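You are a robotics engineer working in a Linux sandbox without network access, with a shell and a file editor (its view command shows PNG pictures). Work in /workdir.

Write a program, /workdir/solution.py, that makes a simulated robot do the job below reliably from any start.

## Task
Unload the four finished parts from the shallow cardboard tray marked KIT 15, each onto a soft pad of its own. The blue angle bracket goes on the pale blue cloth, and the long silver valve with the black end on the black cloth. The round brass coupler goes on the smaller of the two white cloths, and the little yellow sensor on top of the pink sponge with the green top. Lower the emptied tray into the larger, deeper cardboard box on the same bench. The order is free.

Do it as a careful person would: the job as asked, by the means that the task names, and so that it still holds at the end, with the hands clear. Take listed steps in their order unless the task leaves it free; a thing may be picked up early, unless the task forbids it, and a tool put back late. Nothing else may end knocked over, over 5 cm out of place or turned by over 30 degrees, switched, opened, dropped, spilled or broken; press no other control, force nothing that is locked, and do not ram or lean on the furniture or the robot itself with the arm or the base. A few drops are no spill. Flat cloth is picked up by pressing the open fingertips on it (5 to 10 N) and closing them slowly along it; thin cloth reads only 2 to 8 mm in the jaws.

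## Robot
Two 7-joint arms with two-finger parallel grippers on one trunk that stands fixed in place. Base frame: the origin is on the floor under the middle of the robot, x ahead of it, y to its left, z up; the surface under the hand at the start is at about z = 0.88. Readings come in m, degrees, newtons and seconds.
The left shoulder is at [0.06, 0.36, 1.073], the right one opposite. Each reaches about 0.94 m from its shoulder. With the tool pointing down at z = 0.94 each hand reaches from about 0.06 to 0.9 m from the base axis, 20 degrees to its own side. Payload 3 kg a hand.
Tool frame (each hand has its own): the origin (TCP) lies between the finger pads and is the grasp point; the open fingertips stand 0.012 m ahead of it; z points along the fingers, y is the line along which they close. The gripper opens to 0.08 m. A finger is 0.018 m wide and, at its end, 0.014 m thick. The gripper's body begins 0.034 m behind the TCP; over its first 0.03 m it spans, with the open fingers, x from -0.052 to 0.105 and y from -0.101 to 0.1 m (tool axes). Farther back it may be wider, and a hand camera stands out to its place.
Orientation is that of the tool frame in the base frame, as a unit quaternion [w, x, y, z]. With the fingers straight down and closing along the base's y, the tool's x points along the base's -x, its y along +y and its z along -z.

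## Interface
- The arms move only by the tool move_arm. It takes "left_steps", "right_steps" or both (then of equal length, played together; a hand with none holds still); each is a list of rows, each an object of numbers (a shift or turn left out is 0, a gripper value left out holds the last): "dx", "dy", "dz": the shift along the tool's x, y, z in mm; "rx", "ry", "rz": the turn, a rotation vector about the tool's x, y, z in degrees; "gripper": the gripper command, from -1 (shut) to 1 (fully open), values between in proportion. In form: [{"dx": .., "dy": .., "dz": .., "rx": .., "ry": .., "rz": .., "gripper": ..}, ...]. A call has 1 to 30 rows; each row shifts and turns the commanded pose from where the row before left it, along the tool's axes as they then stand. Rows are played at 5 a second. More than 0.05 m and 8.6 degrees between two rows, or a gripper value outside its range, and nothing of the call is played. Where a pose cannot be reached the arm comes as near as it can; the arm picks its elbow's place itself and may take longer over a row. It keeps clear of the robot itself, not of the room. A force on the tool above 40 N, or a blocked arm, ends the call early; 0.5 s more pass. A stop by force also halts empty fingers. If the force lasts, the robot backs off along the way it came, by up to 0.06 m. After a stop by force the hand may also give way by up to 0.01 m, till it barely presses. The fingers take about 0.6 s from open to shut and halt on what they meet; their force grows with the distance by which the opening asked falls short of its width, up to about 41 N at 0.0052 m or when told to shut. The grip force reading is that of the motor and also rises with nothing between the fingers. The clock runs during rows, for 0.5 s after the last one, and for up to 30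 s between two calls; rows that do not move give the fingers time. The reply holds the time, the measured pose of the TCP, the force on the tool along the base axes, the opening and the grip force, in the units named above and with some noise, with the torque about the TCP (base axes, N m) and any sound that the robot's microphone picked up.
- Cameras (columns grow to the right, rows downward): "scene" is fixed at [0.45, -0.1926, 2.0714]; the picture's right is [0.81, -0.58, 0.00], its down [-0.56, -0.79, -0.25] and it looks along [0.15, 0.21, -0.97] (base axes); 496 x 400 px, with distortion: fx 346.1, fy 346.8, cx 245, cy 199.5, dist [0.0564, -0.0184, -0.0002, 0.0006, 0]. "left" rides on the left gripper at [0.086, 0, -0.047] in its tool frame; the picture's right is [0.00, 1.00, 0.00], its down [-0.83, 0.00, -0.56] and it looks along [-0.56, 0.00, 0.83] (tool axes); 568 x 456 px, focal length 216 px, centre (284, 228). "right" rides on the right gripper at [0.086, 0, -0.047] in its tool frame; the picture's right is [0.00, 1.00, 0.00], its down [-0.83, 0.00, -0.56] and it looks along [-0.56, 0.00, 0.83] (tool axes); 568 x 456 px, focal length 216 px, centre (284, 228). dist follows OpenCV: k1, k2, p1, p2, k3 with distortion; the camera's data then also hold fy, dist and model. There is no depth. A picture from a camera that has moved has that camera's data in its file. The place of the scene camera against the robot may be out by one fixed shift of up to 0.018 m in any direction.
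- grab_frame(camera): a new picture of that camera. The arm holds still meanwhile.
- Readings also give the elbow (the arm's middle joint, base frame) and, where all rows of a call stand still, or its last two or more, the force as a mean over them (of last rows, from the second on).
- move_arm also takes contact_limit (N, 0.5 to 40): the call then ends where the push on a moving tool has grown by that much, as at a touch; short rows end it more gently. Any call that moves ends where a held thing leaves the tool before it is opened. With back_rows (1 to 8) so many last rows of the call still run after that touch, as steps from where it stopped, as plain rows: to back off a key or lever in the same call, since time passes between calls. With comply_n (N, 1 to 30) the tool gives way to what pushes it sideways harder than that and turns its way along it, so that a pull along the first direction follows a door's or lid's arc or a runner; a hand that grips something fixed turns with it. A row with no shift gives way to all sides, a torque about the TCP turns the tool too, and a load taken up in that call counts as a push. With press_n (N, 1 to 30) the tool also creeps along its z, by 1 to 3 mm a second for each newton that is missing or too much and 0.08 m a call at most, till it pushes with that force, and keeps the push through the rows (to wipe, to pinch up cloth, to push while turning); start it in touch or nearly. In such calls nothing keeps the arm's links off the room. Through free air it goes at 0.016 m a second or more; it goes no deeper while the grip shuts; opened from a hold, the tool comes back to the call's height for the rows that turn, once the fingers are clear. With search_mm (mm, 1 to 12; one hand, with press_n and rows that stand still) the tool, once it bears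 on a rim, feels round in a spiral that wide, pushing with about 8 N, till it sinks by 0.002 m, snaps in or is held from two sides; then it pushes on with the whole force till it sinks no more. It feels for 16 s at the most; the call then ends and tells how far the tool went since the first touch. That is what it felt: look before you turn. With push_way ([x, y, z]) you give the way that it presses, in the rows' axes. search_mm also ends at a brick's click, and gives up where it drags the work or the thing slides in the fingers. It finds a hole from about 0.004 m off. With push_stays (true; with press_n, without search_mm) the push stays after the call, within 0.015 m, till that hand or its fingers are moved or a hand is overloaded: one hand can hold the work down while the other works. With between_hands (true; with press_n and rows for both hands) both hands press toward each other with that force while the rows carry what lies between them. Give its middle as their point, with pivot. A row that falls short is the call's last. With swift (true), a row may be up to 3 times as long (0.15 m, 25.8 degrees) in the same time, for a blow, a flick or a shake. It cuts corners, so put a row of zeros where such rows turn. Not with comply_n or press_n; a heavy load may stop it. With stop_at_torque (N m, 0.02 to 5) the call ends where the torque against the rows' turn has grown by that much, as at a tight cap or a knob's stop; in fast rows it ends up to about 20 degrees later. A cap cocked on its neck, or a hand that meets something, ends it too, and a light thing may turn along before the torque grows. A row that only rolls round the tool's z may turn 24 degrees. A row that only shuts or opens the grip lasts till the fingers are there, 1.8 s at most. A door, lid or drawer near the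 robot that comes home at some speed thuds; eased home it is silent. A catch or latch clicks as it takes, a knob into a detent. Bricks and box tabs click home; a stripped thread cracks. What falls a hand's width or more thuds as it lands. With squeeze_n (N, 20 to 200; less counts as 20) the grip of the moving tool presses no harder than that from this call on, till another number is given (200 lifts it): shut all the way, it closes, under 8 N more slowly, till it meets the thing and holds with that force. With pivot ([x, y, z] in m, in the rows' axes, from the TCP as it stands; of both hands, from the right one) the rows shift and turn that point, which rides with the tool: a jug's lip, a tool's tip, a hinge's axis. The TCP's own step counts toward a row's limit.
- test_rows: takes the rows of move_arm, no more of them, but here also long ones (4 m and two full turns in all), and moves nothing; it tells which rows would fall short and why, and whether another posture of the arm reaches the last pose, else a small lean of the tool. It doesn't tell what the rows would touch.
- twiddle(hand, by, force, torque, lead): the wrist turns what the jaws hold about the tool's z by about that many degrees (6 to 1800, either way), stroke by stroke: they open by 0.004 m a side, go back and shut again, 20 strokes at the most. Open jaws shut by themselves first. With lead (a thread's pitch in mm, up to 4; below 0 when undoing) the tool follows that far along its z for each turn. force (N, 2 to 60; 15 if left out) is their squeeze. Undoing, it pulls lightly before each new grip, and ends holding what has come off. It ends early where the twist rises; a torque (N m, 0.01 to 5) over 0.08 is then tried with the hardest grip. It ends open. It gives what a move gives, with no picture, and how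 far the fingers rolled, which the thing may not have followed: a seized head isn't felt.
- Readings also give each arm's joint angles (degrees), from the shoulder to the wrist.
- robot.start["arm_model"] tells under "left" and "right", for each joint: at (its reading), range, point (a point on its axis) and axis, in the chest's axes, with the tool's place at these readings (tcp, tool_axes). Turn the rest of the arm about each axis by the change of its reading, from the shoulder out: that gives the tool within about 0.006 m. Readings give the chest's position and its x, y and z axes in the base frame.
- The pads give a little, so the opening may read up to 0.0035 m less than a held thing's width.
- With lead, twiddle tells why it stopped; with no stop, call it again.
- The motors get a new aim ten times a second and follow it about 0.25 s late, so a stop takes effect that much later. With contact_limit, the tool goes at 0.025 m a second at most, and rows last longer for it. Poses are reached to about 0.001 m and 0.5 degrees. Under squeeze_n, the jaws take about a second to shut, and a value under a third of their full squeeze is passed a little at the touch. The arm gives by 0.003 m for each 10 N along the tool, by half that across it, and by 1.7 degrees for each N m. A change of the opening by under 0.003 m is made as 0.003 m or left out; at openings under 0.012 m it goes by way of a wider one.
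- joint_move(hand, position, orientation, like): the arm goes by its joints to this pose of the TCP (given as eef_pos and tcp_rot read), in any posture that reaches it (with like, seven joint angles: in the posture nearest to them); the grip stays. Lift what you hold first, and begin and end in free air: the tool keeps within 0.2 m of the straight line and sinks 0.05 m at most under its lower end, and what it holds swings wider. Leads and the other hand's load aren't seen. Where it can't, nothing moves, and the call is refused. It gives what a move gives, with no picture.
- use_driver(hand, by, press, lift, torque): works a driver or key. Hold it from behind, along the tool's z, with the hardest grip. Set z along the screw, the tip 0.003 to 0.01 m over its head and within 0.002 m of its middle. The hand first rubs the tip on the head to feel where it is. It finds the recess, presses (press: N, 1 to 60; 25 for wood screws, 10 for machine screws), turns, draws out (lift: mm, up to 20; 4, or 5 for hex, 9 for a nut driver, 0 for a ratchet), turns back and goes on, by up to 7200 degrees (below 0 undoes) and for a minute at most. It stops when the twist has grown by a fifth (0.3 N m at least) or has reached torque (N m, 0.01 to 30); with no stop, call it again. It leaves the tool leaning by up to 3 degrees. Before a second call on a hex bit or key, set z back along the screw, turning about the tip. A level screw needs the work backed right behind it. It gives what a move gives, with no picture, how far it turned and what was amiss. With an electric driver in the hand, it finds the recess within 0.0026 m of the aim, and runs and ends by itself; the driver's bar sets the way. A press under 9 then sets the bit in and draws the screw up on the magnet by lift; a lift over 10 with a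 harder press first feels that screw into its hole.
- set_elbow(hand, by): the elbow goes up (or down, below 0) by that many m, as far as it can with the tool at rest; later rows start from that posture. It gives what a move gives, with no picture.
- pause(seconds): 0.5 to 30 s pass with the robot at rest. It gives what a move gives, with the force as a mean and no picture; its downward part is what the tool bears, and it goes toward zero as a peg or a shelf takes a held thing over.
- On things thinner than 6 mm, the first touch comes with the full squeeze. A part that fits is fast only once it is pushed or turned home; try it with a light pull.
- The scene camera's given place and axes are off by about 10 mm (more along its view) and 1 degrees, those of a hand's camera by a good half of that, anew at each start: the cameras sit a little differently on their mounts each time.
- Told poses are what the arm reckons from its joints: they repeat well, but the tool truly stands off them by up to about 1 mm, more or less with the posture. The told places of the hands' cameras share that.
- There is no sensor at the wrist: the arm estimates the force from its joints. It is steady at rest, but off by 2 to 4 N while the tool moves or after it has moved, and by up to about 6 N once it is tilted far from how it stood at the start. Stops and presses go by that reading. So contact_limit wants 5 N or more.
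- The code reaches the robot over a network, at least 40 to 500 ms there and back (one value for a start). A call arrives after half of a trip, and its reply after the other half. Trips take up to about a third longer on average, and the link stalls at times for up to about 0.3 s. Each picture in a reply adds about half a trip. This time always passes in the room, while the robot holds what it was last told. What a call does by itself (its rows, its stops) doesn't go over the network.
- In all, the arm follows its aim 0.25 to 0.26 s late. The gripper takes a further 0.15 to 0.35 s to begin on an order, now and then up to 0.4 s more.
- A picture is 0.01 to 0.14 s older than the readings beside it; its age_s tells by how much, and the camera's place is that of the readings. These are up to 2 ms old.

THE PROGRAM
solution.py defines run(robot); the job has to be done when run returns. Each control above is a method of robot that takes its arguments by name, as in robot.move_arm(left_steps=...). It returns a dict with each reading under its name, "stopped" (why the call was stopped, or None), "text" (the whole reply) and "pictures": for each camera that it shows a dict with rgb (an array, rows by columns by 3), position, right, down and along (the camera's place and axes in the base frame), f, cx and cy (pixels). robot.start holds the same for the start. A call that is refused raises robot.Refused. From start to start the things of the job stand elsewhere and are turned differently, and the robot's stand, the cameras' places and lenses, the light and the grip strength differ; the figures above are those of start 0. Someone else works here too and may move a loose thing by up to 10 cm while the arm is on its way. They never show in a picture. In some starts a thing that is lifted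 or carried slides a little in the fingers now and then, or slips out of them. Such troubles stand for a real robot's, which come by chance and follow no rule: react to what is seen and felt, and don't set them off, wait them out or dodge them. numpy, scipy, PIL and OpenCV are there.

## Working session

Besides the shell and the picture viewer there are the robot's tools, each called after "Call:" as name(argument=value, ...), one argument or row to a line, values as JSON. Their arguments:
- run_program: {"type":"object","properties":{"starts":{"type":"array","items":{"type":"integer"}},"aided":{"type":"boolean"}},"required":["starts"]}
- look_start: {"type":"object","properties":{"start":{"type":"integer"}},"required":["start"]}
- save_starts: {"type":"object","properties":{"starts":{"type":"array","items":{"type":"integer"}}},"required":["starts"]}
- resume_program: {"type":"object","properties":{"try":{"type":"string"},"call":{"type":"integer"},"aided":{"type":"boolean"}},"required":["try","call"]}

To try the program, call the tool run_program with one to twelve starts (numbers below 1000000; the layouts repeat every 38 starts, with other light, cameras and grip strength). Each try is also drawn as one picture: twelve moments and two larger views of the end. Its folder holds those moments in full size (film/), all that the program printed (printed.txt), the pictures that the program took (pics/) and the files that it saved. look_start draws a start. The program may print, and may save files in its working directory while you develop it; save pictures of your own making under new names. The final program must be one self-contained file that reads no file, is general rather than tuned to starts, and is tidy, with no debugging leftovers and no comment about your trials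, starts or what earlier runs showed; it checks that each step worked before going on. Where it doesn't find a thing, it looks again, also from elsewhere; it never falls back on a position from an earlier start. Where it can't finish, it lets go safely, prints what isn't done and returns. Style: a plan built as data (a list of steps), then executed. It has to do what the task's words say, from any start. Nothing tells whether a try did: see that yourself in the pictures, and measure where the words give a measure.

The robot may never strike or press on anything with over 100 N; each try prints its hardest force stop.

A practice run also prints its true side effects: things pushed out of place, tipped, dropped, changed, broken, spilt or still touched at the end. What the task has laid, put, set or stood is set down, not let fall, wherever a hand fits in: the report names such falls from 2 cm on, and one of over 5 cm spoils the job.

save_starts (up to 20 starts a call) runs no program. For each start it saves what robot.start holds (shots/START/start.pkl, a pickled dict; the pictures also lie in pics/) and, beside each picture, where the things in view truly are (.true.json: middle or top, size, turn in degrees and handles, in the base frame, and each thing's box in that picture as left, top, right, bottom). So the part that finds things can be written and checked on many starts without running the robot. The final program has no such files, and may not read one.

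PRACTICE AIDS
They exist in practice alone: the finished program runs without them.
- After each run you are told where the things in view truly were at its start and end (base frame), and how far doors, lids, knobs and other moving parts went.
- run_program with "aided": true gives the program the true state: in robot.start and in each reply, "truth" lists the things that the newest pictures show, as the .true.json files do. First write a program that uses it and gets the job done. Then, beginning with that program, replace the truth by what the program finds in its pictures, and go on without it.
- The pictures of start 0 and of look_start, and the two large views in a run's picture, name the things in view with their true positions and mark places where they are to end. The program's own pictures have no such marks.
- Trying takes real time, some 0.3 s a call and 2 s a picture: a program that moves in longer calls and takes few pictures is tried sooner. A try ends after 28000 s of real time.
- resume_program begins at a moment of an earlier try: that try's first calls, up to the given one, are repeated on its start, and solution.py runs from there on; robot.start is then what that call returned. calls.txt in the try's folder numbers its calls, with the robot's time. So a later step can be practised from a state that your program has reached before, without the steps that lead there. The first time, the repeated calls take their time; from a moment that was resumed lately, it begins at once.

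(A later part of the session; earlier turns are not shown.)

```bash
cd /workdir && cat dev/p0.py dev/p2.py
```

```text
"""Unload the kit tray onto the soft pads, then lower the tray into the shipping box.

The hand cameras are calibrated on the fingertips, and every thing is located by fitting its shape to
the pictures. Grips, set-downs and routes are chosen with a model of the arms and of what was seen.
Lengths are in metres, angles in radians unless named otherwise, poses are 4 x 4 matrices.
"""
from collections import Counter, namedtuple
from itertools import product

import cv2
import numpy as np
from scipy.optimize import least_squares
from scipy.sparse.csgraph import dijkstra
from scipy.spatial.distance import cdist
from scipy.spatial.transform import Rotation

# ---------------------------------------------------------------------------------------- geometry

X, Y, Z = np.eye(3)


def turn(axis, angle):
    """Rotation matrices about one axis, for an angle or an array of angles."""
    x, y, z = axis
    cross = np.array([[0, -z, y], [z, 0, -x], [-y, x, 0]], float)
    angle = np.asarray(angle, float)[..., None, None]
    return np.eye(3) + np.sin(angle) * cross + (1 - np.cos(angle)) * (cross @ cross)


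def frame(rotation=np.eye(3), position=(0, 0, 0)):
    rotation, position = np.asarray(rotation, float), np.asarray(position, float)
    pose = np.zeros(np.broadcast_shapes(rotation.shape[:-2], position.shape[:-1]) + (4, 4))
    pose[..., :3, :3], pose[..., :3, 3], pose[..., 3, 3] = rotation, position, 1
    return pose


def twist(values):
    """The pose given by a shift and a rotation vector."""
    return frame(Rotation.from_rotvec(values[3:]).as_matrix(), values[:3])


def apply(pose, points):
    return points @ np.swapaxes(pose[..., :3, :3], -1, -2) + pose[..., None, :3, 3]


def moved(pose, shift):
    return frame(position=shift) @ pose


def raised(pose, height):
    return moved(pose, (0, 0, height))


def unit(vectors):
    return vectors / np.maximum(np.linalg.norm(vectors, axis=-1, keepdims=True), 1e-9)


def heading(pose):
    return np.arctan2(pose[1, 0], pose[0, 0])


def shortfall(value, wanted):
    """A cost that grows from 0 to 1 as the value falls from what is wanted to nothing."""
    return (np.maximum(wanted - value, 0) / wanted) ** 2


def gap(pose, other):
    """How far two poses lie apart, as a distance and an angle."""
    between = np.linalg.inv(pose) @ other
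    return np.linalg.norm(between[:3, 3]), Rotation.from_matrix(between[:3, :3]).magnitude()


# ------------------------------------------------------------------------------------------ shapes

class Solid:
    """A box, or a round prism standing in that box, of one material. Extents are given in mm."""

    def __init__(self, material, x, y, z, sides=4):
        self.material = material
        low, high = np.array([x, y, z], float).T / 1000
        self.centre, self.half = (low + high) / 2, (high - low) / 2
        angles = (np.arange(sides) + 0.5) * 2 * np.pi / sides
        ring = np.c_[np.cos(angles), np.sin(angles), 0 * angles] * (np.sqrt(2) if sides == 4 else 1)
        self.corners = self.centre + np.r_[ring - Z, ring + Z] * self.half

    def edges(self):
        """Points along the edges: place, direction, and the normals of the two faces that meet there."""
        foot, top = np.split(self.corners, 2)
        walls = unit(np.cross(np.roll(foot, -1, 0) - foot, Z))
        lines = []
        for i in range(len(foot)):
            after = (i + 1) % len(foot)
            lines += [(foot[i], foot[after], walls[i], -Z), (top[i], top[after], walls[i], Z),
                      (foot[i], top[i], walls[i], walls[i - 1])]
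        spacing = max(0.004, self.half.max() / 8)
        rows = []
        for start, end, one, other in lines:
            count = int(np.linalg.norm(end - start) / spacing + 0.5)
            rows += [(start + (end - start) * (k + 1) / (count + 1), unit(end - start), one, other)
                     for k in range(count)]
        return np.array(rows)


class Shape:
    """What a thing looks like (solids), what it blocks (blocks) and the ways it can lie (rests)."""

    def __init__(self, solids, blocks=None, rests=(np.eye(3),), period=360):
        self.solids, self.blocks, self.rests, self.period = solids, blocks or solids, rests, period
        self.edges = [solid.edges() for solid in solids]
        self.corners = np.concatenate([solid.corners for solid in solids])
        self.edge_points = np.concatenate([self.corners] + [edges[::2, 0] for edges in self.edges])
        self.low, self.high = self.corners.min(0), self.corners.max(0)
        self.middle = (self.low + self.high) / 2
        self.radius = np.linalg.norm(self.high - self.low) / 2

    def lying(self, rotation, x, y, floor):
        """The pose, with this rotation, that has the middle over (x, y) and rests on the floor."""
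        middle, lowest = rotation @ self.middle, (self.corners @ rotation[2]).min()
        return frame(rotation, (x - middle[0], y - middle[1], floor - lowest))


def slab(material, length, width, height, period=180):
    return Shape([Solid(material, (-length / 2, length / 2), (-width / 2, width / 2), (0, height))], period=period)


def carton(length, width, height, wall=4):
    x, y = length / 2, width / 2
    sheets = [((-x, x), (-y, y), (0, wall)),
              ((-x, x), (-y, wall - y), (0, height)), ((-x, x), (y - wall, y), (0, height)),
              ((-x, wall - x), (-y, y), (0, height)), ((x - wall, x), (-y, y), (0, height))]
    return Shape([Solid('card', (-x, x), (-y, y), (0, height))], [Solid('card', *s) for s in sheets], period=180)


UPRIGHT, ON_SIDE, ON_OTHER_SIDE, ON_BACK = (turn(X, a * np.pi / 2) for a in (0, 1, -1, 2))
ON_END, ON_OTHER_END = turn(Y, -np.pi / 2), turn(Y, np.pi / 2)

SHAPES = {
    'bracket': Shape([Solid('blue', (-30, 30), (-25, 25), (0, 5)), Solid('blue', (-30, 30), (20, 25), (0, 45))],
                     rests=(UPRIGHT, ON_OTHER_SIDE, ON_END, ON_OTHER_END, turn(X, np.radians(138)))),
    'valve': Shape([Solid('silver', (-52, 18), (-14, 14), (0, 29)), Solid('black', (18, 52), (-15, 15), (0, 38)),
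                    Solid('amber', (26, 46), (-10, 10), (38, 52))]
                   + [Solid('amber', (x - 5.5, x + 5.5), (-5.5, 5.5), (29, 33), 6) for x in (-38, -17, 4)],
                   [Solid('silver', (-52, 18), (-15, 15), (0, 33)), Solid('black', (18, 52), (-15, 15), (0, 40)),
                    Solid('plug', (25, 46), (-11, 11), (40, 53))],
                   rests=(UPRIGHT, ON_SIDE, ON_OTHER_SIDE)),
    'coupler': Shape([Solid('brass', (-12.5, 12.5), (-12.5, 12.5), (0, 19), 10),
                      Solid('silver', (-13.5, 13.5), (-13.5, 13.5), (19, 41), 10),
                      Solid('steel', (-14, 14), (-14, 14), (41, 42), 10),
                      Solid('amber', (-6.8, 6.8), (-6.8, 6.8), (41.7, 42), 18)],
                     [Solid('body', (-12, 12), (-12, 12), (0, 42))], rests=(UPRIGHT, ON_SIDE, ON_BACK)),
    'sensor': Shape([Solid('yellow', (-27, 13), (-13, 13), (0, 22)), Solid('silver', (13, 27), (-5, 5), (6, 16))],
                    rests=(UPRIGHT, ON_SIDE, ON_END)),
    'tray': carton(240, 180, 45),
    'box': carton(300, 240, 90),
    'blue cloth': slab('pale', 220, 220, 1, 90),
    'black cloth': slab('black', 220, 220, 1, 90),
    'large white cloth': slab('white', 220, 220, 1, 90),
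    'small white cloth': slab('rag', 157, 157, 2, 90),
    'sponge': Shape([Solid('green', (-45, 45), (-30, 30), (24, 32)), Solid('pink', (-44, 44), (-29, 29), (0, 25))],
                    period=180),
    # The ink mixer is bolted to the bench, so it also tells where the rail, the shelf and the press behind it are.
    'mixer': Shape([Solid('olive', (-130, 130), (-130, 130), (0, 100)),
                    Solid('olive', (118, 130), (-126, 126), (100, 255)),
                    Solid('olive', (130, 155), (-130, 130), (0, 4))],
                   [Solid('body', (-130, 130), (-131, 131), (0, 257)),
                    Solid('handle', (-170, -130), (-110, 110), (30, 220)),
                    Solid('flange', (130, 155), (-130, 130), (0, 8)),
                    Solid('tubs', (-330, -100), (-500, -180), (0, 125)),
                    Solid('rail', (320, 360), (-900, 1150), (0, 70)),
                    Solid('post', (322, 355), (1115, 1150), (70, 700)),
                    Solid('post', (322, 355), (-70, -35), (70, 700)),
                    Solid('shelf', (80, 360), (-900, 1150), (700, 1000)),
                    Solid('press', (620, 900), (-900, 0), (0, 520))]),
}
BENCH, SHEET = 0.88, 0.004
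BETWEEN_ARMS = np.array([0.52, 0, BENCH])


# ------------------------------------------------------------------------------------------ vision

ANY = 9
# Each material as soft ranges (zero, full, full, zero) of its brightness against the bench's, of the
# strength and hue (degrees) of its log colour ratios, and of its cream tint.
MATERIALS = {
    'card': dict(strength=(0.1, 0.38, 0.8, 1.1), hue=(36, 48, 65, 72)),
    'blue': dict(strength=(0.15, 0.55, ANY, 10), hue=(195, 210, 255, 270)),
    'yellow': dict(strength=(0.45, 0.9, ANY, 10), hue=(58, 66, 86, 96)),
    'brass': dict(strength=(0.3, 0.8, ANY, 10), hue=(42, 52, 76, 86)),
    'amber': dict(strength=(0.08, 0.45, ANY, 10), hue=(38, 50, 80, 95)),
    'olive': dict(strength=(0.12, 0.6, ANY, 10), hue=(64, 71, 95, 110)),
    'green': dict(strength=(0.1, 0.45, ANY, 10), hue=(115, 132, 170, 190)),
    'pink': dict(strength=(0.1, 0.3, ANY, 10), hue=(300, 320, 370, 390)),
    'pale': dict(strength=(0.02, 0.11, 0.2, 0.35), hue=(180, 205, 255, 280), light=(0.6, 0.9, ANY, 10)),
    'silver': dict(strength=(-2, -1, 0.08, 0.42), light=(0.35, 0.75, ANY, 10)),
    'steel': dict(strength=(-2, -1, 0.12, 0.42), light=(0.15, 0.4, ANY, 10)),
    'black': dict(strength=(-2, -1, 0.3, 0.9), light=(-2, -1, 0.3, 0.75)),
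    'white': dict(strength=(-2, -1, 0.08, 0.14), cream=(-0.15, 0.4, ANY, 10)),
    'pad': dict(light=(-2, -1, 0.1, 0.9)),
}
MATERIALS['rag'] = MATERIALS['white']
# How closely an outline can be told, in metres; a rag is only roughly square.
GRAIN = dict.fromkeys(MATERIALS, 0.001) | {'rag': 0.0025}
NOMINAL_MOUNT = frame(np.array([[0, -0.8269, -0.5623], [1, 0, 0], [0, -0.5623, 0.8269]]), (0.086, 0, -0.047))
PAD_FACE = dict(x=0.0088, inner=0.0015, outer=0.0091, rear=-0.0065, tip=0.0093)

FEATURE_WEIGHTS = np.float32([1, 1.5, 1.5])
EDGE_SIDE = np.array([[1, 2, 3, 3, 3, 2, 0, 0, 0, 0, 0, 0, 0]], np.float32) / 14

Marks = namedtuple('Marks', 'points normals targets found quality')
Sighting = namedtuple('Sighting', 'pose match seen')


def colour_features(rgb):
    """Log brightness and the log ratios red : green and green : blue."""
    sharp, soft = (np.log(cv2.GaussianBlur(rgb.astype(np.float32), (0, 0), blur) + 4) for blur in (0.6, 1.1))
    return np.dstack([sharp.max(2), soft[..., 0] - soft[..., 1], soft[..., 1] - soft[..., 2]])


def edge_directions(features):
    """The direction of the change at each pixel, as a vector of twice its angle that fades where there is only grain."""
    dx, dy = (cv2.Sobel(features, -1, *order, scale=1 / 8) * FEATURE_WEIGHTS for order in ((1, 0), (0, 1)))
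    tensor = np.dstack([term.sum(2) for term in (dx * dx - dy * dy, 2 * dx * dy, dx * dx + dy * dy)])
    tensor = cv2.GaussianBlur(tensor, (0, 0), 0.9)
    return tensor[..., :2] / (tensor[..., 2:] + 0.012 ** 2)


def sample(image, pixels):
    flat = pixels.reshape(-1, pixels.shape[-2], 2).astype(np.float32)
    return cv2.remap(image, flat, None, cv2.INTER_LINEAR).reshape(pixels.shape[:-1] + image.shape[2:])


class Camera:
    """What is learnt about one hand camera: how it sits on its mount, and what grey looks like to it."""

    def __init__(self):
        self.offset = np.zeros(6)
        self.grey = np.zeros(3, np.float32)

    def balance(self, views):
        pixels = np.concatenate([view.features[:280:4, ::4].reshape(-1, 3) for view in views])
        pixels = pixels[pixels[:, 0] > np.percentile(pixels[:, 0], 35)]
        for width in (0.25, 0.15, 0.08):
            self.grey = np.median(pixels[np.hypot(*(pixels - self.grey)[:, 1:].T) < width], 0)


class View:
    """One picture of a hand camera."""

    def __init__(self, picture, camera, opening):
        self.camera, self.opening = camera, opening
        self.told = frame(np.array([picture[k] for k in ('right', 'down', 'along')]).T, picture['position'])
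        self.focal, self.centre = picture['f'], np.array([picture['cx'], picture['cy']])
        self.features = colour_features(picture['rgb'])
        self.directions = edge_directions(self.features)
        self.maps, self.mask = {}, None

    def pose(self, offset=None):
        return self.told @ twist(self.camera.offset if offset is None else offset)

    def tool(self):
        return self.told @ np.linalg.inv(NOMINAL_MOUNT)

    def project(self, points, offset=None):
        """Pixels of base-frame points; those behind the camera land far outside the picture."""
        pose = self.pose(offset)
        local = (points - pose[:3, 3]) @ pose[:3, :3]
        return local[..., :2] / np.maximum(local[..., 2:], 1e-4) * self.focal + self.centre

    def likeness(self, material):
        """How much each pixel looks like the material, from 0 to 1."""
        if material not in self.maps:
            light, red, yellow = np.moveaxis(self.features - self.camera.grey, 2, 0)
            values = dict(light=np.exp(light), strength=np.hypot(red, yellow), cream=light + 4 * (yellow - red),
                          hue=(np.degrees(np.arctan2(yellow, red)) - 30) % 360 + 30)
            grades = [np.interp(values[k], span, (0, 1, 1, 0)) for k, span in MATERIALS[material].items()]
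            self.maps[material] = np.prod(grades, 0).astype(np.float32)
        return self.maps[material]

    def unobstructed(self):
        """1 where the picture shows the room, 0 where it shows the hand."""
        if self.mask is None:
            self.mask = np.ones(self.features.shape[:2], np.float32)
            for solid in hand_outline(self.opening):
                pixels = self.project(apply(self.tool(), solid.corners)).clip(-3000, 3000)
                cv2.fillConvexPoly(self.mask, cv2.convexHull(pixels.astype(np.int32)), 0)
            self.mask = cv2.erode(self.mask, np.ones((7, 7)), borderValue=0)
        return self.mask

    def blank_out(self, shape, pose):
        """Count a thing that the hand holds as part of the hand."""
        camera, (height, width) = self.pose(), self.unobstructed().shape
        columns, rows = np.meshgrid(np.arange(1.5, width, 4), np.arange(1.5, height, 4))
        rays = np.c_[(np.c_[columns.ravel(), rows.ravel()] - self.centre) / self.focal, np.ones(rows.size)]
        free = np.min([crossings(camera[:3, 3], apply(camera, rays), pose, block) for block in shape.blocks], 0) > 1
        self.mask *= cv2.resize(cv2.erode(np.float32(free).reshape(rows.shape), np.ones((5, 5))), (width, height))

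    def trace(self, material, points, directions, outward, reach):
        """Search across a model's outline for where the material ends or, failing that, where its shade changes.

        Distances in the picture are counted in pixels, or in the material's grain where that is larger."""
        pixels = self.project(points)
        along = unit(self.project(points + 0.001 * directions) - pixels)
        normals = along[:, ::-1] * (1, -1)
        normals *= np.sign(((self.project(points + 0.001 * outward) - pixels) * normals).sum(1))[:, None]
        distances = np.linalg.norm(points - self.told[:3, 3], axis=1, keepdims=True)
        zoom = np.maximum(1, GRAIN[material] * self.focal / distances)
        steps = np.arange(-reach - 3, reach + 3.1, 0.5)
        lines = pixels[:, None] + steps[:, None] * (zoom * normals)[:, None]
        beside = [lines + k * (zoom * along)[:, None] for k in (-1.5, 0, 1.5)]
        profile = np.dstack([np.mean([sample(image, line) for line in beside], 0)
                             for image in (self.likeness(material), self.features)])
        inside, outside = (cv2.filter2D(profile, -1, kernel)[:, 6:-6] for kernel in (EDGE_SIDE, EDGE_SIDE[:, ::-1]))
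        change, steps = inside - outside, steps[6:-6]
        contrast = np.maximum(np.linalg.norm(change[..., 1:] * FEATURE_WEIGHTS, axis=2) - 0.04, 0)
        drops = np.maximum(change[..., 0], 0.7 * inside[..., 0] * contrast / (contrast + 0.2))
        best = (drops * (1 - 0.3 * np.abs(steps) / reach)).argmax(1)
        rows, inner = np.arange(len(best)), best.clip(1, len(steps) - 2)
        before, peak, after = (drops[rows, inner + k] for k in (-1, 0, 1))
        offsets = steps[inner] + 0.25 * ((after - before) / np.maximum(2 * peak - before - after, 1e-6)).clip(-2, 2)
        found = (peak > 0.17) & (best == inner)
        targets = pixels + (offsets * found)[:, None] * zoom * normals
        doubled = np.c_[normals[:, 0] ** 2 - normals[:, 1] ** 2, 2 * normals.prod(1)]
        parallel = (sample(self.directions, targets) * doubled).sum(1)
        filled = np.minimum(2 * inside[:, len(steps) // 2, 0], 1)
        quality = (found + parallel * filled) / 2 * np.exp(-(offsets * found / 3) ** 2)
        return Marks(points, normals / zoom, targets, found, quality)


def hand_outline(opening):
    """The fingers and the body of a hand as its own camera sees them, in the tool frame."""
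    half = opening * 500
    solids = [Solid('hand', (-20, 22), (-100, 100), (-42, -34))]
    for sign in (-1, 1):
        for inner, outer, z in ((-2, 15, (-10, 11)), (6, 21, (-20, -8)), (8, 27, (-34, -18))):
            solids.append(Solid('hand', (-11, 11), sorted((sign * (half + inner), sign * (half + outer))), z))
    return solids


def crossings(eye, points, pose, solid):
    """Where the sight lines enter a slightly shrunk solid, as a share of the way to the points (inf: nowhere)."""
    start = (eye - pose[:3, 3]) @ pose[:3, :3] - solid.centre
    way = (points - eye) @ pose[:3, :3] + 1e-12
    half = np.maximum(solid.half - 0.001, 0.0003)
    near, far = (-np.sign(way) * half - start) / way, (np.sign(way) * half - start) / way
    return np.where((near.max(1) < far.min(1)) & (far.min(1) > 0), near.max(1), np.inf)


def outline_marks(view, shape, pose, others, reach):
    """Trace the part of a thing's outline that this view can show. Also gives the size of the whole outline."""
    eye, marks, total = view.pose()[:3, 3], [], 0
    for solid, edges in zip(shape.solids, shape.edges):
        points = apply(pose, edges[:, 0])
        directions, one, other = (edges[:, k] @ pose[:3, :3].T for k in (1, 2, 3))
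        facing, sight = (((eye - points) * one).sum(1) > 0) != (((eye - points) * other).sum(1) > 0), unit(eye - points)
        keep = facing & (np.abs((sight * directions).sum(1)) < 0.9)
        total += keep.sum()
        keep &= sample(view.unobstructed(), view.project(points).clip(-9, 2000)) > 0.99
        if not keep.any():
            continue
        for place, block in [(pose, s) for s in shape.solids if s is not solid] + others:
            entry = crossings(eye, points, place, block)
            keep &= entry == np.inf if block.material == solid.material else entry > 0.99
        if keep.any():
            marks.append(view.trace(solid.material, points[keep], directions[keep], (one + other)[keep], reach))
    return (Marks(*map(np.concatenate, zip(*marks))) if marks else None), total


def misfit(view, marks, move=np.eye(4), offset=None):
    """Distances in the picture between the moved outline and the edges that were found."""
    pixels = view.project(apply(move, marks.points[marks.found]), offset)
    return ((pixels - marks.targets[marks.found]) * marks.normals[marks.found]).sum(1)


def shifted(shape, pose, values):
    """The move by a shift and a rotation vector about the middle of a thing."""
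    middle = frame(position=apply(pose, shape.middle[None])[0])
    return middle @ twist(values) @ np.linalg.inv(middle)


ON_PLANE, IN_SPACE = np.eye(6)[[0, 1, 5]], np.eye(6)


def fit(views, shape, pose, others=(), reaches=(9, 5, 3), freedoms=ON_PLANE):
    """Move a thing from a first guess till its outline lies on the edges in the pictures."""
    scale = np.repeat([0.01, 0.01 / shape.radius], 3)
    for reach in reaches:
        traced = [(view, outline_marks(view, shape, pose, list(others), reach)[0]) for view in views]
        traced = [(view, marks) for view, marks in traced if marks is not None]
        if sum(marks.found.sum() for _, marks in traced) < 8:
            break

        def errors(values):
            move = shifted(shape, pose, values @ freedoms * scale)
            return np.concatenate([misfit(view, marks, move) for view, marks in traced] + [values])

        values = least_squares(errors, np.zeros(len(freedoms)), loss='cauchy', f_scale=reach / 3, max_nfev=8).x
        pose = shifted(shape, pose, values @ freedoms * scale) @ pose
    return judge(views, shape, pose, others)


def judge(views, shape, pose, others=()):
    """The share of the outline in view that lies on edges, and how much of the outline the best view shows."""
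    hits = shown = seen = 0
    for view in views:
        marks, total = outline_marks(view, shape, pose, list(others), 4)
        if marks is not None:
            hits += marks.quality.sum()
            shown += len(marks.found)
            seen = max(seen, len(marks.found) / total)
    return Sighting(pose, hits / (shown + 4), seen)


def guess_mixer(views):
    """The mixer's likeliest pose, square to the robot and to one side: where its walls part olive from the rest."""
    pairs = [((140, y, 4), (173, y, 0)) for y in (-90, -30, 30, 90)]
    for side, k in product((-1, 1), range(4)):
        pairs += [((60 * k - 90, 130 * side, 15), (60 * k - 90, 148 * side, 0)),
                  ((-112, 130 * side, 20 + 20 * k), (-148, 130 * side, 20 + 20 * k)),
                  ((112, 130 * side, 30 + 20 * k), (148, 130 * side, 30 + 20 * k)),
                  ((130, 112 * side, 120 + 35 * k), (130, 148 * side, 120 + 35 * k))]
    x, y = np.mgrid[0.2:1.1:0.012, -1:1:0.012].reshape(2, -1)
    poses = frame(turn(Z, np.pi * (y > 0)), np.c_[x, y, np.full_like(x, BENCH)])
    score = 0
    for view in views:
        inner, outer = (view.project(apply(poses, points / 1000)).clip(-9, 2000) for points in np.swapaxes(pairs, 0, 1))
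        shown = sample(view.unobstructed(), inner) * sample(view.unobstructed(), outer)
        score += (shown * (sample(view.likeness('olive'), inner) - sample(view.likeness('olive'), outer))).sum(1)
    return poses[score.argmax()], score.max()


def guesses(views, shape, rest, area, floor, count, taken=()):
    """Likely poses of a thing in an area (x from, x to, y from, y to) and off the taken places, by its plan view."""
    cell = np.clip(shape.radius / 14, 0.0025, 0.01)
    rim = int(shape.radius * 1.2 / cell) + 4
    xs, ys = (np.arange(low - rim * cell, high + rim * cell, cell) for low, high in np.reshape(area, (2, 2)))
    base = shape.lying(rest, 0, 0, floor)
    layers = []
    for solid in shape.solids:
        corners = apply(base, solid.corners)
        height = 0.85 * corners[:, 2].max() + 0.15 * corners[:, 2].min()
        grid = np.stack(np.broadcast_arrays(xs[None], ys[:, None], height), -1)
        total = weight = 0
        for view in views:
            pixels = view.project(grid).clip(-9, 2000)
            shown = sample(view.unobstructed(), pixels)
            total, weight = total + shown * (sample(view.likeness(solid.material), pixels) - 0.3), weight + shown
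        layers.append((corners, total / np.maximum(weight, 1)))
    yaws = np.radians(np.arange(0, shape.period, 15))
    scores = np.zeros((len(yaws), len(ys), len(xs)), np.float32)
    for score, yaw in zip(scores, yaws):
        for corners, layer in layers:
            inside = np.zeros((2 * rim + 1,) * 2, np.float32)
            plan = (corners @ turn(Z, yaw).T)[:, :2] / cell + rim
            cv2.fillConvexPoly(inside, cv2.convexHull(np.round(plan).astype(np.int32)), 1)
            ring = cv2.dilate(inside, np.ones((7, 7))) - inside
            score += cv2.filter2D(layer, -1, inside / inside.sum() - 0.8 * ring / ring.sum())
    scores, xs, ys = scores[:, rim:-rim, rim:-rim], xs[rim:-rim], ys[rim:-rim]
    spots = np.stack(np.broadcast_arrays(xs[None], ys[:, None], BENCH), -1)
    for pose, other in taken:
        local = np.abs(apply(np.linalg.inv(pose), spots) - other.middle)[..., :2]
        scores[:, (local < (other.high - other.middle)[:2] + 0.6 * (shape.high - shape.middle)[:2].min()).all(-1)] = 0
    poses = []
    for _ in range(count):
        k, row, column = np.unravel_index(scores.argmax(), scores.shape)
        if scores[k, row, column] < 0.12:
            break
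        poses.append(shape.lying(turn(Z, yaws[k]) @ rest, xs[column], ys[row], floor))
        like = np.arange(k - 2, k + 3) % len(yaws)
        scores[like, max(row - 6, 0):row + 7, max(column - 6, 0):column + 7] = 0
    return poses


def pad_edges(opening):
    """The tip and outer edges of the black face of both finger pads: points, directions, outward."""
    face, rows = PAD_FACE, []
    for sign, share in product((-1, 1), np.linspace(0.2, 0.8, 5)):
        y = sign * (opening / 2 + face['inner'] + share * (face['outer'] - face['inner']))
        z = face['rear'] + share * (face['tip'] - face['rear'])
        rows += [((face['x'], y, face['tip']), Y, Z), ((face['x'], sign * (opening / 2 + face['outer']), z), Z, sign * Y)]
    return np.swapaxes(np.array(rows), 0, 1)


def pad_marks(view, reach):
    points, directions, outward = pad_edges(view.opening)
    tool = view.tool()
    return view.trace('pad', apply(tool, points), directions @ tool[:3, :3].T, outward @ tool[:3, :3].T, reach)


def align_on_pads(camera, views):
    """A first estimate of the camera's shift on its mount, from where its pictures show the finger pads."""
    dark = cv2.GaussianBlur(np.mean([view.likeness('pad') for view in views], 0), (0, 0), 1.5)
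    points, _, outward = pad_edges(views[0].opening)
    probes = np.concatenate([points + depth * outward for depth in (0.0015, -0.0015, -0.006)])
    probes, weights = apply(np.linalg.inv(NOMINAL_MOUNT), probes), np.repeat([-1, 1, 0.5], len(points))
    steps = np.arange(-0.024, 0.0241, 0.001)
    shifts = np.stack(np.meshgrid(steps, steps, 0, indexing='ij'), -1).reshape(-1, 3)
    best = []
    for depth in np.arange(-0.04, 0.0401, 0.002):
        local = probes - (shifts + depth * Z)[:, None]
        score = sample(dark, local[..., :2] / local[..., 2:] * views[0].focal + views[0].centre) @ weights
        best.append((score.max(), *shifts[score.argmax(), :2], depth))
    camera.offset = np.r_[max(best)[1:], 0, 0, 0]


def calibrate(cameras, views, things, blocks):
    """Refine the cameras' offsets and the things' poses together, on the pads and on the things' outlines."""
    names = list(things)
    for reach in (5, 3, 3):
        pads = [(view, pad_marks(view, reach)) for view in views]
        traced = [(view, name, outline_marks(view, SHAPES[name], things[name], blocks(name), reach)[0])
                  for view in views for name in names]

        def unpack(values):
            offsets = dict(zip(cameras, values[:6 * len(cameras)].reshape(-1, 6) * 0.008))
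            moves = values[6 * len(cameras):].reshape(-1, 3) * (0.01, 0.01, 0.1) @ ON_PLANE
            return offsets, {name: shifted(SHAPES[name], things[name], move) for name, move in zip(names, moves)}

        def errors(values):
            offsets, moves = unpack(values)
            return np.concatenate([misfit(view, marks, offset=offsets[view.camera]) for view, marks in pads]
                                  + [misfit(view, marks, moves[name], offsets[view.camera])
                                     for view, name, marks in traced if marks is not None] + [values])

        start = np.r_[np.concatenate([camera.offset for camera in cameras]) / 0.008, np.zeros(3 * len(names))]
        offsets, moves = unpack(least_squares(errors, start, loss='cauchy', f_scale=reach / 3, max_nfev=10).x)
        for camera in cameras:
            camera.offset = offsets[camera]
        things.update({name: moves[name] @ things[name] for name in names})
    for view in views:
        view.mask = None
```

```bash
cd /workdir && cat dev/p3.py dev/p5.py
```

```text
# -------------------------------------------------------------------------------------------- arms

DOWN = np.diag([-1.0, 1.0, -1.0])
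FULL_OPENING, WRIST, REACH = 0.08, 0.207, 0.81
SWIVELS = np.radians([0, -30, 30])
HAND_HULL = np.array([(0, -0.06, -0.06), (0, 0.06, -0.06), (0.06, 0, -0.06), (0, 0, -0.02)])


class Trouble(Exception):
    """A step did not go as intended."""


def hand_spheres(opening):
    """Spheres (x, y, z, radius) that cover a hand, in its tool frame."""
    rows = []
    for sign, x in product((-1, 1), (-0.008, 0, 0.008)):
        rows.append((x, sign * (opening / 2 + 0.002), 0.011, 0.001))
        for z in np.linspace(0.011, -0.034, 10):
            rows.append((x, sign * (opening / 2 + np.interp(z, (-0.026, -0.006), (0.025, 0.0135))), z, 0.001))
    rows += [(x, y, -0.046, 0.012) for x in (-0.009, 0.009) for y in np.linspace(-0.09, 0.09, 16)]
    rows += [(0, y, z, 0.031) for y in np.linspace(-0.075, 0.075, 5) for z in (-0.07, -0.095)]
    rows += [(-0.036, y, z, 0.018) for y in (-0.008, 0.008) for z in (-0.062, -0.08)]
    rows += [(0.087, 0, -0.058, 0.024), (0.052, 0, -0.072, 0.014)]
    rows += [(x, y, -0.13, 0.03) for x in (-0.012, 0.012) for y in (-0.06, 0.06)]
    return np.array(rows)


class Arm:
    """One arm: its kinematics, its latest readings and its basic moves."""

    def __init__(self, robot, side):
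        self.robot, self.side, self.camera = robot, side, Camera()
        self.outward, self.hold = (1 if side == 'left' else -1), None
        model = robot.start['arm_model'][side]
        chest = frame(np.array(robot.start['chest axes']).T, robot.start['chest position'])
        self.points = apply(chest, np.array(model['point']))
        self.axes = unit(np.array(model['axis']) @ chest[:3, :3].T)
        self.zero = np.radians(model['at'])
        self.low, self.high = np.radians(model['range']).T
        self.tool = chest @ frame(Rotation.from_matrix(np.array(model['tool_axes']).T).as_matrix(), model['tcp'])
        self.shoulder, bend, elbow, wrist = self.points[[1, 2, 3, 5]]
        across = -self.outward * self.axes[5]
        spheres = ([(1, self.shoulder + k * (bend - self.shoulder), 0.07) for k in (0, 0.35, 0.7)]
                   + [(2, elbow + k * self.axes[3], 0.072) for k in (-0.06, 0, 0.06)]
                   + [(4, elbow + k * (wrist - elbow), 0.06) for k in (0.15, 0.3, 0.45)]
                   + [(4, elbow + k * (wrist - elbow) + 0.075 * across, 0.05) for k in (0.55, 0.7, 0.85, 1)]
                   + [(5, wrist + k * across, 0.055) for k in (0.025, -0.022)]
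                   + [(5, self.tool[:3, 3] - k * self.tool[:3, 2], 0.048) for k in (0.125, 0.165, 0.205, 0.245)])
        self.owners, self.centres, self.radii = map(np.array, zip(*spheres))
        self.read(robot.start)

    def read(self, reply):
        w, x, y, z = reply[f'{self.side}_tcp_rot']
        self.pose = frame(Rotation.from_quat([x, y, z, w]).as_matrix(), reply[f'{self.side}_eef_pos'])
        self.joints = np.radians(reply[f'{self.side}_joint angles'])
        self.opening = reply[f'{self.side}_opening']
        self.stopped = reply['stopped']

    def links(self, joints):
        pose, poses = np.eye(4), []
        for k, (axis, point) in enumerate(zip(self.axes, self.points)):
            rotation = turn(axis, joints[..., k] - self.zero[k])
            pose = pose @ frame(rotation, point - rotation @ point)
            poses.append(pose)
        return np.stack(poses, -3)

    def tool_at(self, joints):
        return self.links(joints)[..., 6, :, :] @ self.tool

    def bulk(self, joints):
        """The centres of the spheres that cover the arm, then points within the hand."""
        links = self.links(joints)
        owners = links[..., self.owners, :, :]
        centres = np.einsum('...ij,...j->...i', owners[..., :3, :3], self.centres) + owners[..., :3, 3]
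        return np.concatenate([centres, apply(links[..., 6, :, :] @ self.tool, HAND_HULL)], -2)

    def first_guess(self, goals, swivels):
        """Elbow-up postures that face the goals, with the third joint at the given swivels."""
        joints = np.tile(np.radians([0, 20, 0, 90, 0, 75, 0]), (len(goals), 1))
        offset = goals[:, :3, 3] - self.shoulder
        joints[:, 0] = np.arctan2(offset[:, 1], offset[:, 0]) * self.axes[0, 2] - 0.6 * swivels
        joints[:, 2] = swivels
        left = np.linalg.inv(self.tool_at(joints)) @ goals
        roll = np.arctan2(left[:, 1, 0] - left[:, 0, 1], left[:, 0, 0] + left[:, 1, 1])
        joints[:, 6] = roll * np.sign(self.axes[6] @ self.tool[:3, 2])
        return joints

    def solve(self, goals, joints, steps=14):
        """Postures for the goals, with the third joint kept as given; also which of them are usable."""
        joints, free = joints.copy(), [0, 1, 3, 4, 5, 6]
        middle = (self.low[6] + self.high[6]) / 2
        for _ in range(steps):
            links = self.links(joints)
            tool = links[:, 6] @ self.tool
            axes = np.einsum('nkij,kj->nki', links[..., :3, :3], self.axes)
            points = np.einsum('nkij,kj->nki', links[..., :3, :3], self.points) + links[..., :3, 3]
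            jacobian = np.concatenate([np.cross(axes, tool[:, None, :3, 3] - points), 0.3 * axes], -1)[:, free]
            miss = np.c_[goals[:, :3, 3] - tool[:, :3, 3], 0.15 * np.cross(tool[:, :3, :3], goals[:, :3, :3], axis=1).sum(2)]
            step = np.linalg.solve(jacobian @ jacobian.transpose(0, 2, 1) + 5e-5 * np.eye(6), jacobian @ miss[..., None])[..., 0]
            joints[:, free] += step / np.maximum(1, np.abs(step).max(1, keepdims=True) / 0.5)
        joints[:, 6] = (joints[:, 6] - middle + np.pi) % (2 * np.pi) + middle - np.pi
        inside = np.minimum(joints - self.low, self.high - joints).min(1) > np.radians(4)
        return joints, inside & (np.linalg.norm(miss, axis=1) < 0.001) & (joints[:, 3] > np.radians(37))

    def strain(self, joints):
        """A cost for postures that are nearly stretched, near a joint's stop or swivelled."""
        degrees = np.degrees(joints)
        room = np.degrees(np.minimum(joints - self.low, self.high - joints)).min(1)
        return (shortfall(degrees[:, 3] - 32, 25) + shortfall(room, 20) + shortfall(np.abs(degrees[:, 5]), 25)
                + 0.3 * (degrees[:, 2] / 30) ** 2)

    def rows_through(self, poses):
        """Rows that lead from the present pose through the given ones."""
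        steps = np.linalg.inv(np.r_[self.pose[None], poses[:-1]]) @ poses
        values = np.c_[1000 * steps[:, :3, 3], np.degrees(Rotation.from_matrix(steps[:, :3, :3]).as_rotvec())]
        return [dict(zip(('dx', 'dy', 'dz', 'rx', 'ry', 'rz'), row)) for row in values.tolist()]

    def play(self, rows, **options):
        for first in range(0, len(rows), 30):
            self.read(self.robot.move_arm(**{f'{self.side}_steps': rows[first:first + 30]}, **options))
            if self.stopped:
                break

    def line(self, goal, speed=0.08, **options):
        """Move straight to the goal. Tells whether the move ran to its end."""
        distance, angle = gap(self.pose, goal)
        shares = np.linspace(0, 1, int(max(distance / (speed / 5), np.degrees(angle) / 5)) + 2)[1:, None]
        spin = Rotation.from_matrix(goal[:3, :3] @ self.pose[:3, :3].T).as_rotvec()
        poses = frame(Rotation.from_rotvec(shares * spin).as_matrix() @ self.pose[:3, :3],
                      self.pose[:3, 3] + shares * (goal - self.pose)[:3, 3])
        self.play(self.rows_through(poses), **options)
        return not self.stopped and gap(self.pose, goal)[0] < 0.008

    def swing(self, joints):
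        """Move by the joints to a posture; if that is refused, lead the tool along the same way."""
        goal = self.tool_at(joints)
        x, y, z, w = Rotation.from_matrix(goal[:3, :3]).as_quat().tolist()
        try:
            self.read(self.robot.joint_move(hand=self.side, position=goal[:3, 3].tolist(), orientation=[w, x, y, z],
                                            like=np.degrees(joints).tolist()))
        except self.robot.Refused:
            way = np.linspace(self.joints, joints, int(np.degrees(np.abs(joints - self.joints).sum()) / 2.5) + 2)
            self.play(self.rows_through(self.tool_at(way[1:])))
        if self.stopped or gap(self.pose, goal)[0] > 0.01:
            raise Trouble(f'the {self.side} arm did not arrive: {self.stopped}')

    def set_fingers(self, opening, **options):
        self.play([{'gripper': float(np.clip(2 * opening / FULL_OPENING - 1, -1, 1))}], **options)

    def look(self):
        return View(self.robot.grab_frame(camera=self.side)['pictures'][self.side], self.camera, self.opening)


# ----------------------------------------------------------------------------------- what lies where

PARTS = ('bracket', 'valve', 'coupler', 'sensor')
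# Each of these is looked for after the ones before it, which hide it or look like it.
SEARCH_ORDER = ('box', 'tray', 'blue cloth', 'black cloth', 'large white cloth', 'small white cloth', 'sponge') + PARTS
# Goals that are no things: any bare place within good reach, and the place that a thing was taken from.
ASIDE, BACK = 'bench', 'place it came from'
LOOK_ALIKES = {'tray': ('box',), 'box': ('tray',), 'small white cloth': ('large white cloth',)}
# How well an outline has to match, and how much of it has to show, to tell that a thing is still in its place,
# that it is in a new place, and that there is no need to try other places.
STILL_THERE, ELSEWHERE, CERTAIN = Sighting(None, 0.36, 0.2), Sighting(None, 0.47, 0.35), Sighting(None, 0.64, 0.2)


class Bench:
    """The poses of the things, as last seen.

    A thing that has gone from there is doubtful until it is seen again, and fresh from then till the next move."""

    def __init__(self):
        self.things, self.doubtful, self.fresh = {}, set(), set()

    def knows(self, name):
        return name in self.things and name not in self.doubtful

    def without(self, *names):
        return {name: pose for name, pose in self.things.items() if name not in names}

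    def blocks(self, name):
        """What may hide the named thing."""
        return [(pose, block) for other, pose in self.without(name, *self.doubtful).items()
                if 'cloth' not in other for block in SHAPES[other].blocks]

    def middle(self, name):
        return apply(self.things[name], SHAPES[name].middle[None])[0]

    def covers(self, name, point, border=0):
        """Whether the point lies over the named thing, at least the border in from its edges."""
        if name not in self.things:
            return False
        return (np.abs(apply(np.linalg.inv(self.things[name]), point[None])[0]) < SHAPES[name].high - border)[:2].all()

    def settled(self, name, pose):
        """The pose brought to rest on what lies under it."""
        shape, floor = SHAPES[name], BENCH
        middle = apply(pose, shape.middle[None])[0]
        for support in ('box', 'tray', 'sponge') if name in PARTS else ('box',) if name == 'tray' else ():
            if self.covers(support, middle):
                floor = self.things[support][2, 3] + (SHAPES[support].high[2] if support == 'sponge' else SHEET)
        rest = nearest_rest(shape, pose)
        spin = pose[:3, :3] @ rest.T
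        yaw = np.arctan2(spin[1, 0] - spin[0, 1], spin[0, 0] + spin[1, 1])
        return shape.lying(turn(Z, yaw) @ rest, *middle[:2], floor)

    def candidates(self, name, views):
        """First guesses for a thing from the pictures, near where it was, in each way it can lie."""
        shape, anchor = SHAPES[name], name if name in self.things or name not in PARTS else 'tray'
        if anchor in self.things:
            area = self.middle(anchor)[:2, None] + (-0.26, 0.26)
        else:
            spots = bench_spots(self.things['mixer'], 0.03)
            area = np.c_[spots.min(0), spots.max(0)][:2]
        taken = [(self.things[other], SHAPES[other]) for other in ('mixer', *LOOK_ALIKES.get(name, ()))
                 if self.knows(other) and not (name in self.things and self.covers(other, self.middle(name)))]
        return [self.settled(name, pose) for rest in shape.rests for pose in guesses(views, shape, rest, area, BENCH, 3, taken)]

    def is_possible(self, name, pose):
        """Whether a pose is on the bench and, for a part, not within another part."""
        middle = apply(pose, SHAPES[name].middle[None])
        rivals = [other for other in PARTS if name in PARTS and other != name and self.knows(other)]
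        return is_bare({other: self.things[other] for other in ('mixer', *rivals)}, middle, 0.003)[0]

    def locate(self, name, views):
        """Find a thing in the views. Tells whether it was seen."""
        shape, others, before, best = SHAPES[name], self.blocks(name), self.things.get(name), None
        reaches = (9, 5, 3) if name in PARTS else (14, 9, 5, 3)
        bar = ELSEWHERE.match + 0.1 * (name not in PARTS)
        if before is not None:
            sighting = fit(views, shape, before, others, reaches)
            stayed = gap(before, sighting.pose)[0] < 0.012 and self.knows(name)
            if sighting.seen > STILL_THERE.seen and sighting.match > (STILL_THERE.match if stayed else bar):
                best, bar = sighting, max(bar, sighting.match + 0.1 * stayed)
        if not (best and best.match > CERTAIN.match and stayed):
            for guess in self.candidates(name, views):
                sighting = fit(views, shape, guess, others, reaches)
                if sighting.seen > ELSEWHERE.seen and sighting.match > bar and self.is_possible(name, sighting.pose):
                    best, bar = sighting, sighting.match + 0.03
        if best:
            self.things[name] = best.pose
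            self.doubtful.discard(name)
            self.fresh.add(name)
        return bool(best)

    def update(self, view, wanted=(), held=None):
        """Bring up to date the things that the view shows well, and the wanted ones if it shows them at all."""
        eye = view.pose()[:3, 3]
        for name in SEARCH_ORDER:
            if name in self.things and name != held:
                offset = eye - self.middle(name)
                if name in wanted or np.linalg.norm(offset) < 0.3 + SHAPES[name].radius and unit(offset)[2] > 0.6:
                    seen = judge([view], SHAPES[name], self.things[name], self.blocks(name)).seen
                    if seen > (STILL_THERE.seen + 0.05 if name in wanted else 0.6) and not self.locate(name, [view]):
                        self.doubtful.add(name)

    def holds(self, step):
        """Whether the step's thing is known to lie on, or in, its goal."""
        if not (self.knows(step.thing) and self.knows(step.goal)):
            return False
        border = 0.085 if step.thing == 'tray' else 0.3 * SHAPES[step.goal].high[:2].min()
        return self.covers(step.goal, self.middle(step.thing), border)

    def landings(self, hold, goal):
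        """Poses in which a held thing may be set down at a goal, each with a cost."""
        if goal == ASIDE:
            return landings_aside(hold, self.things)
        if goal == BACK:
            return [(hold.origin, 0)] + [(pose, cost + 5) for pose, cost in landings_aside(hold, self.things)]
        if goal == 'box':
            return landings_in_box(hold, self.things[goal])
        return landings_on_pad(hold, goal, self.things[goal])

    def cargo(self):
        return [name for name in PARTS if name in self.things and self.covers('tray', self.middle(name))]
```

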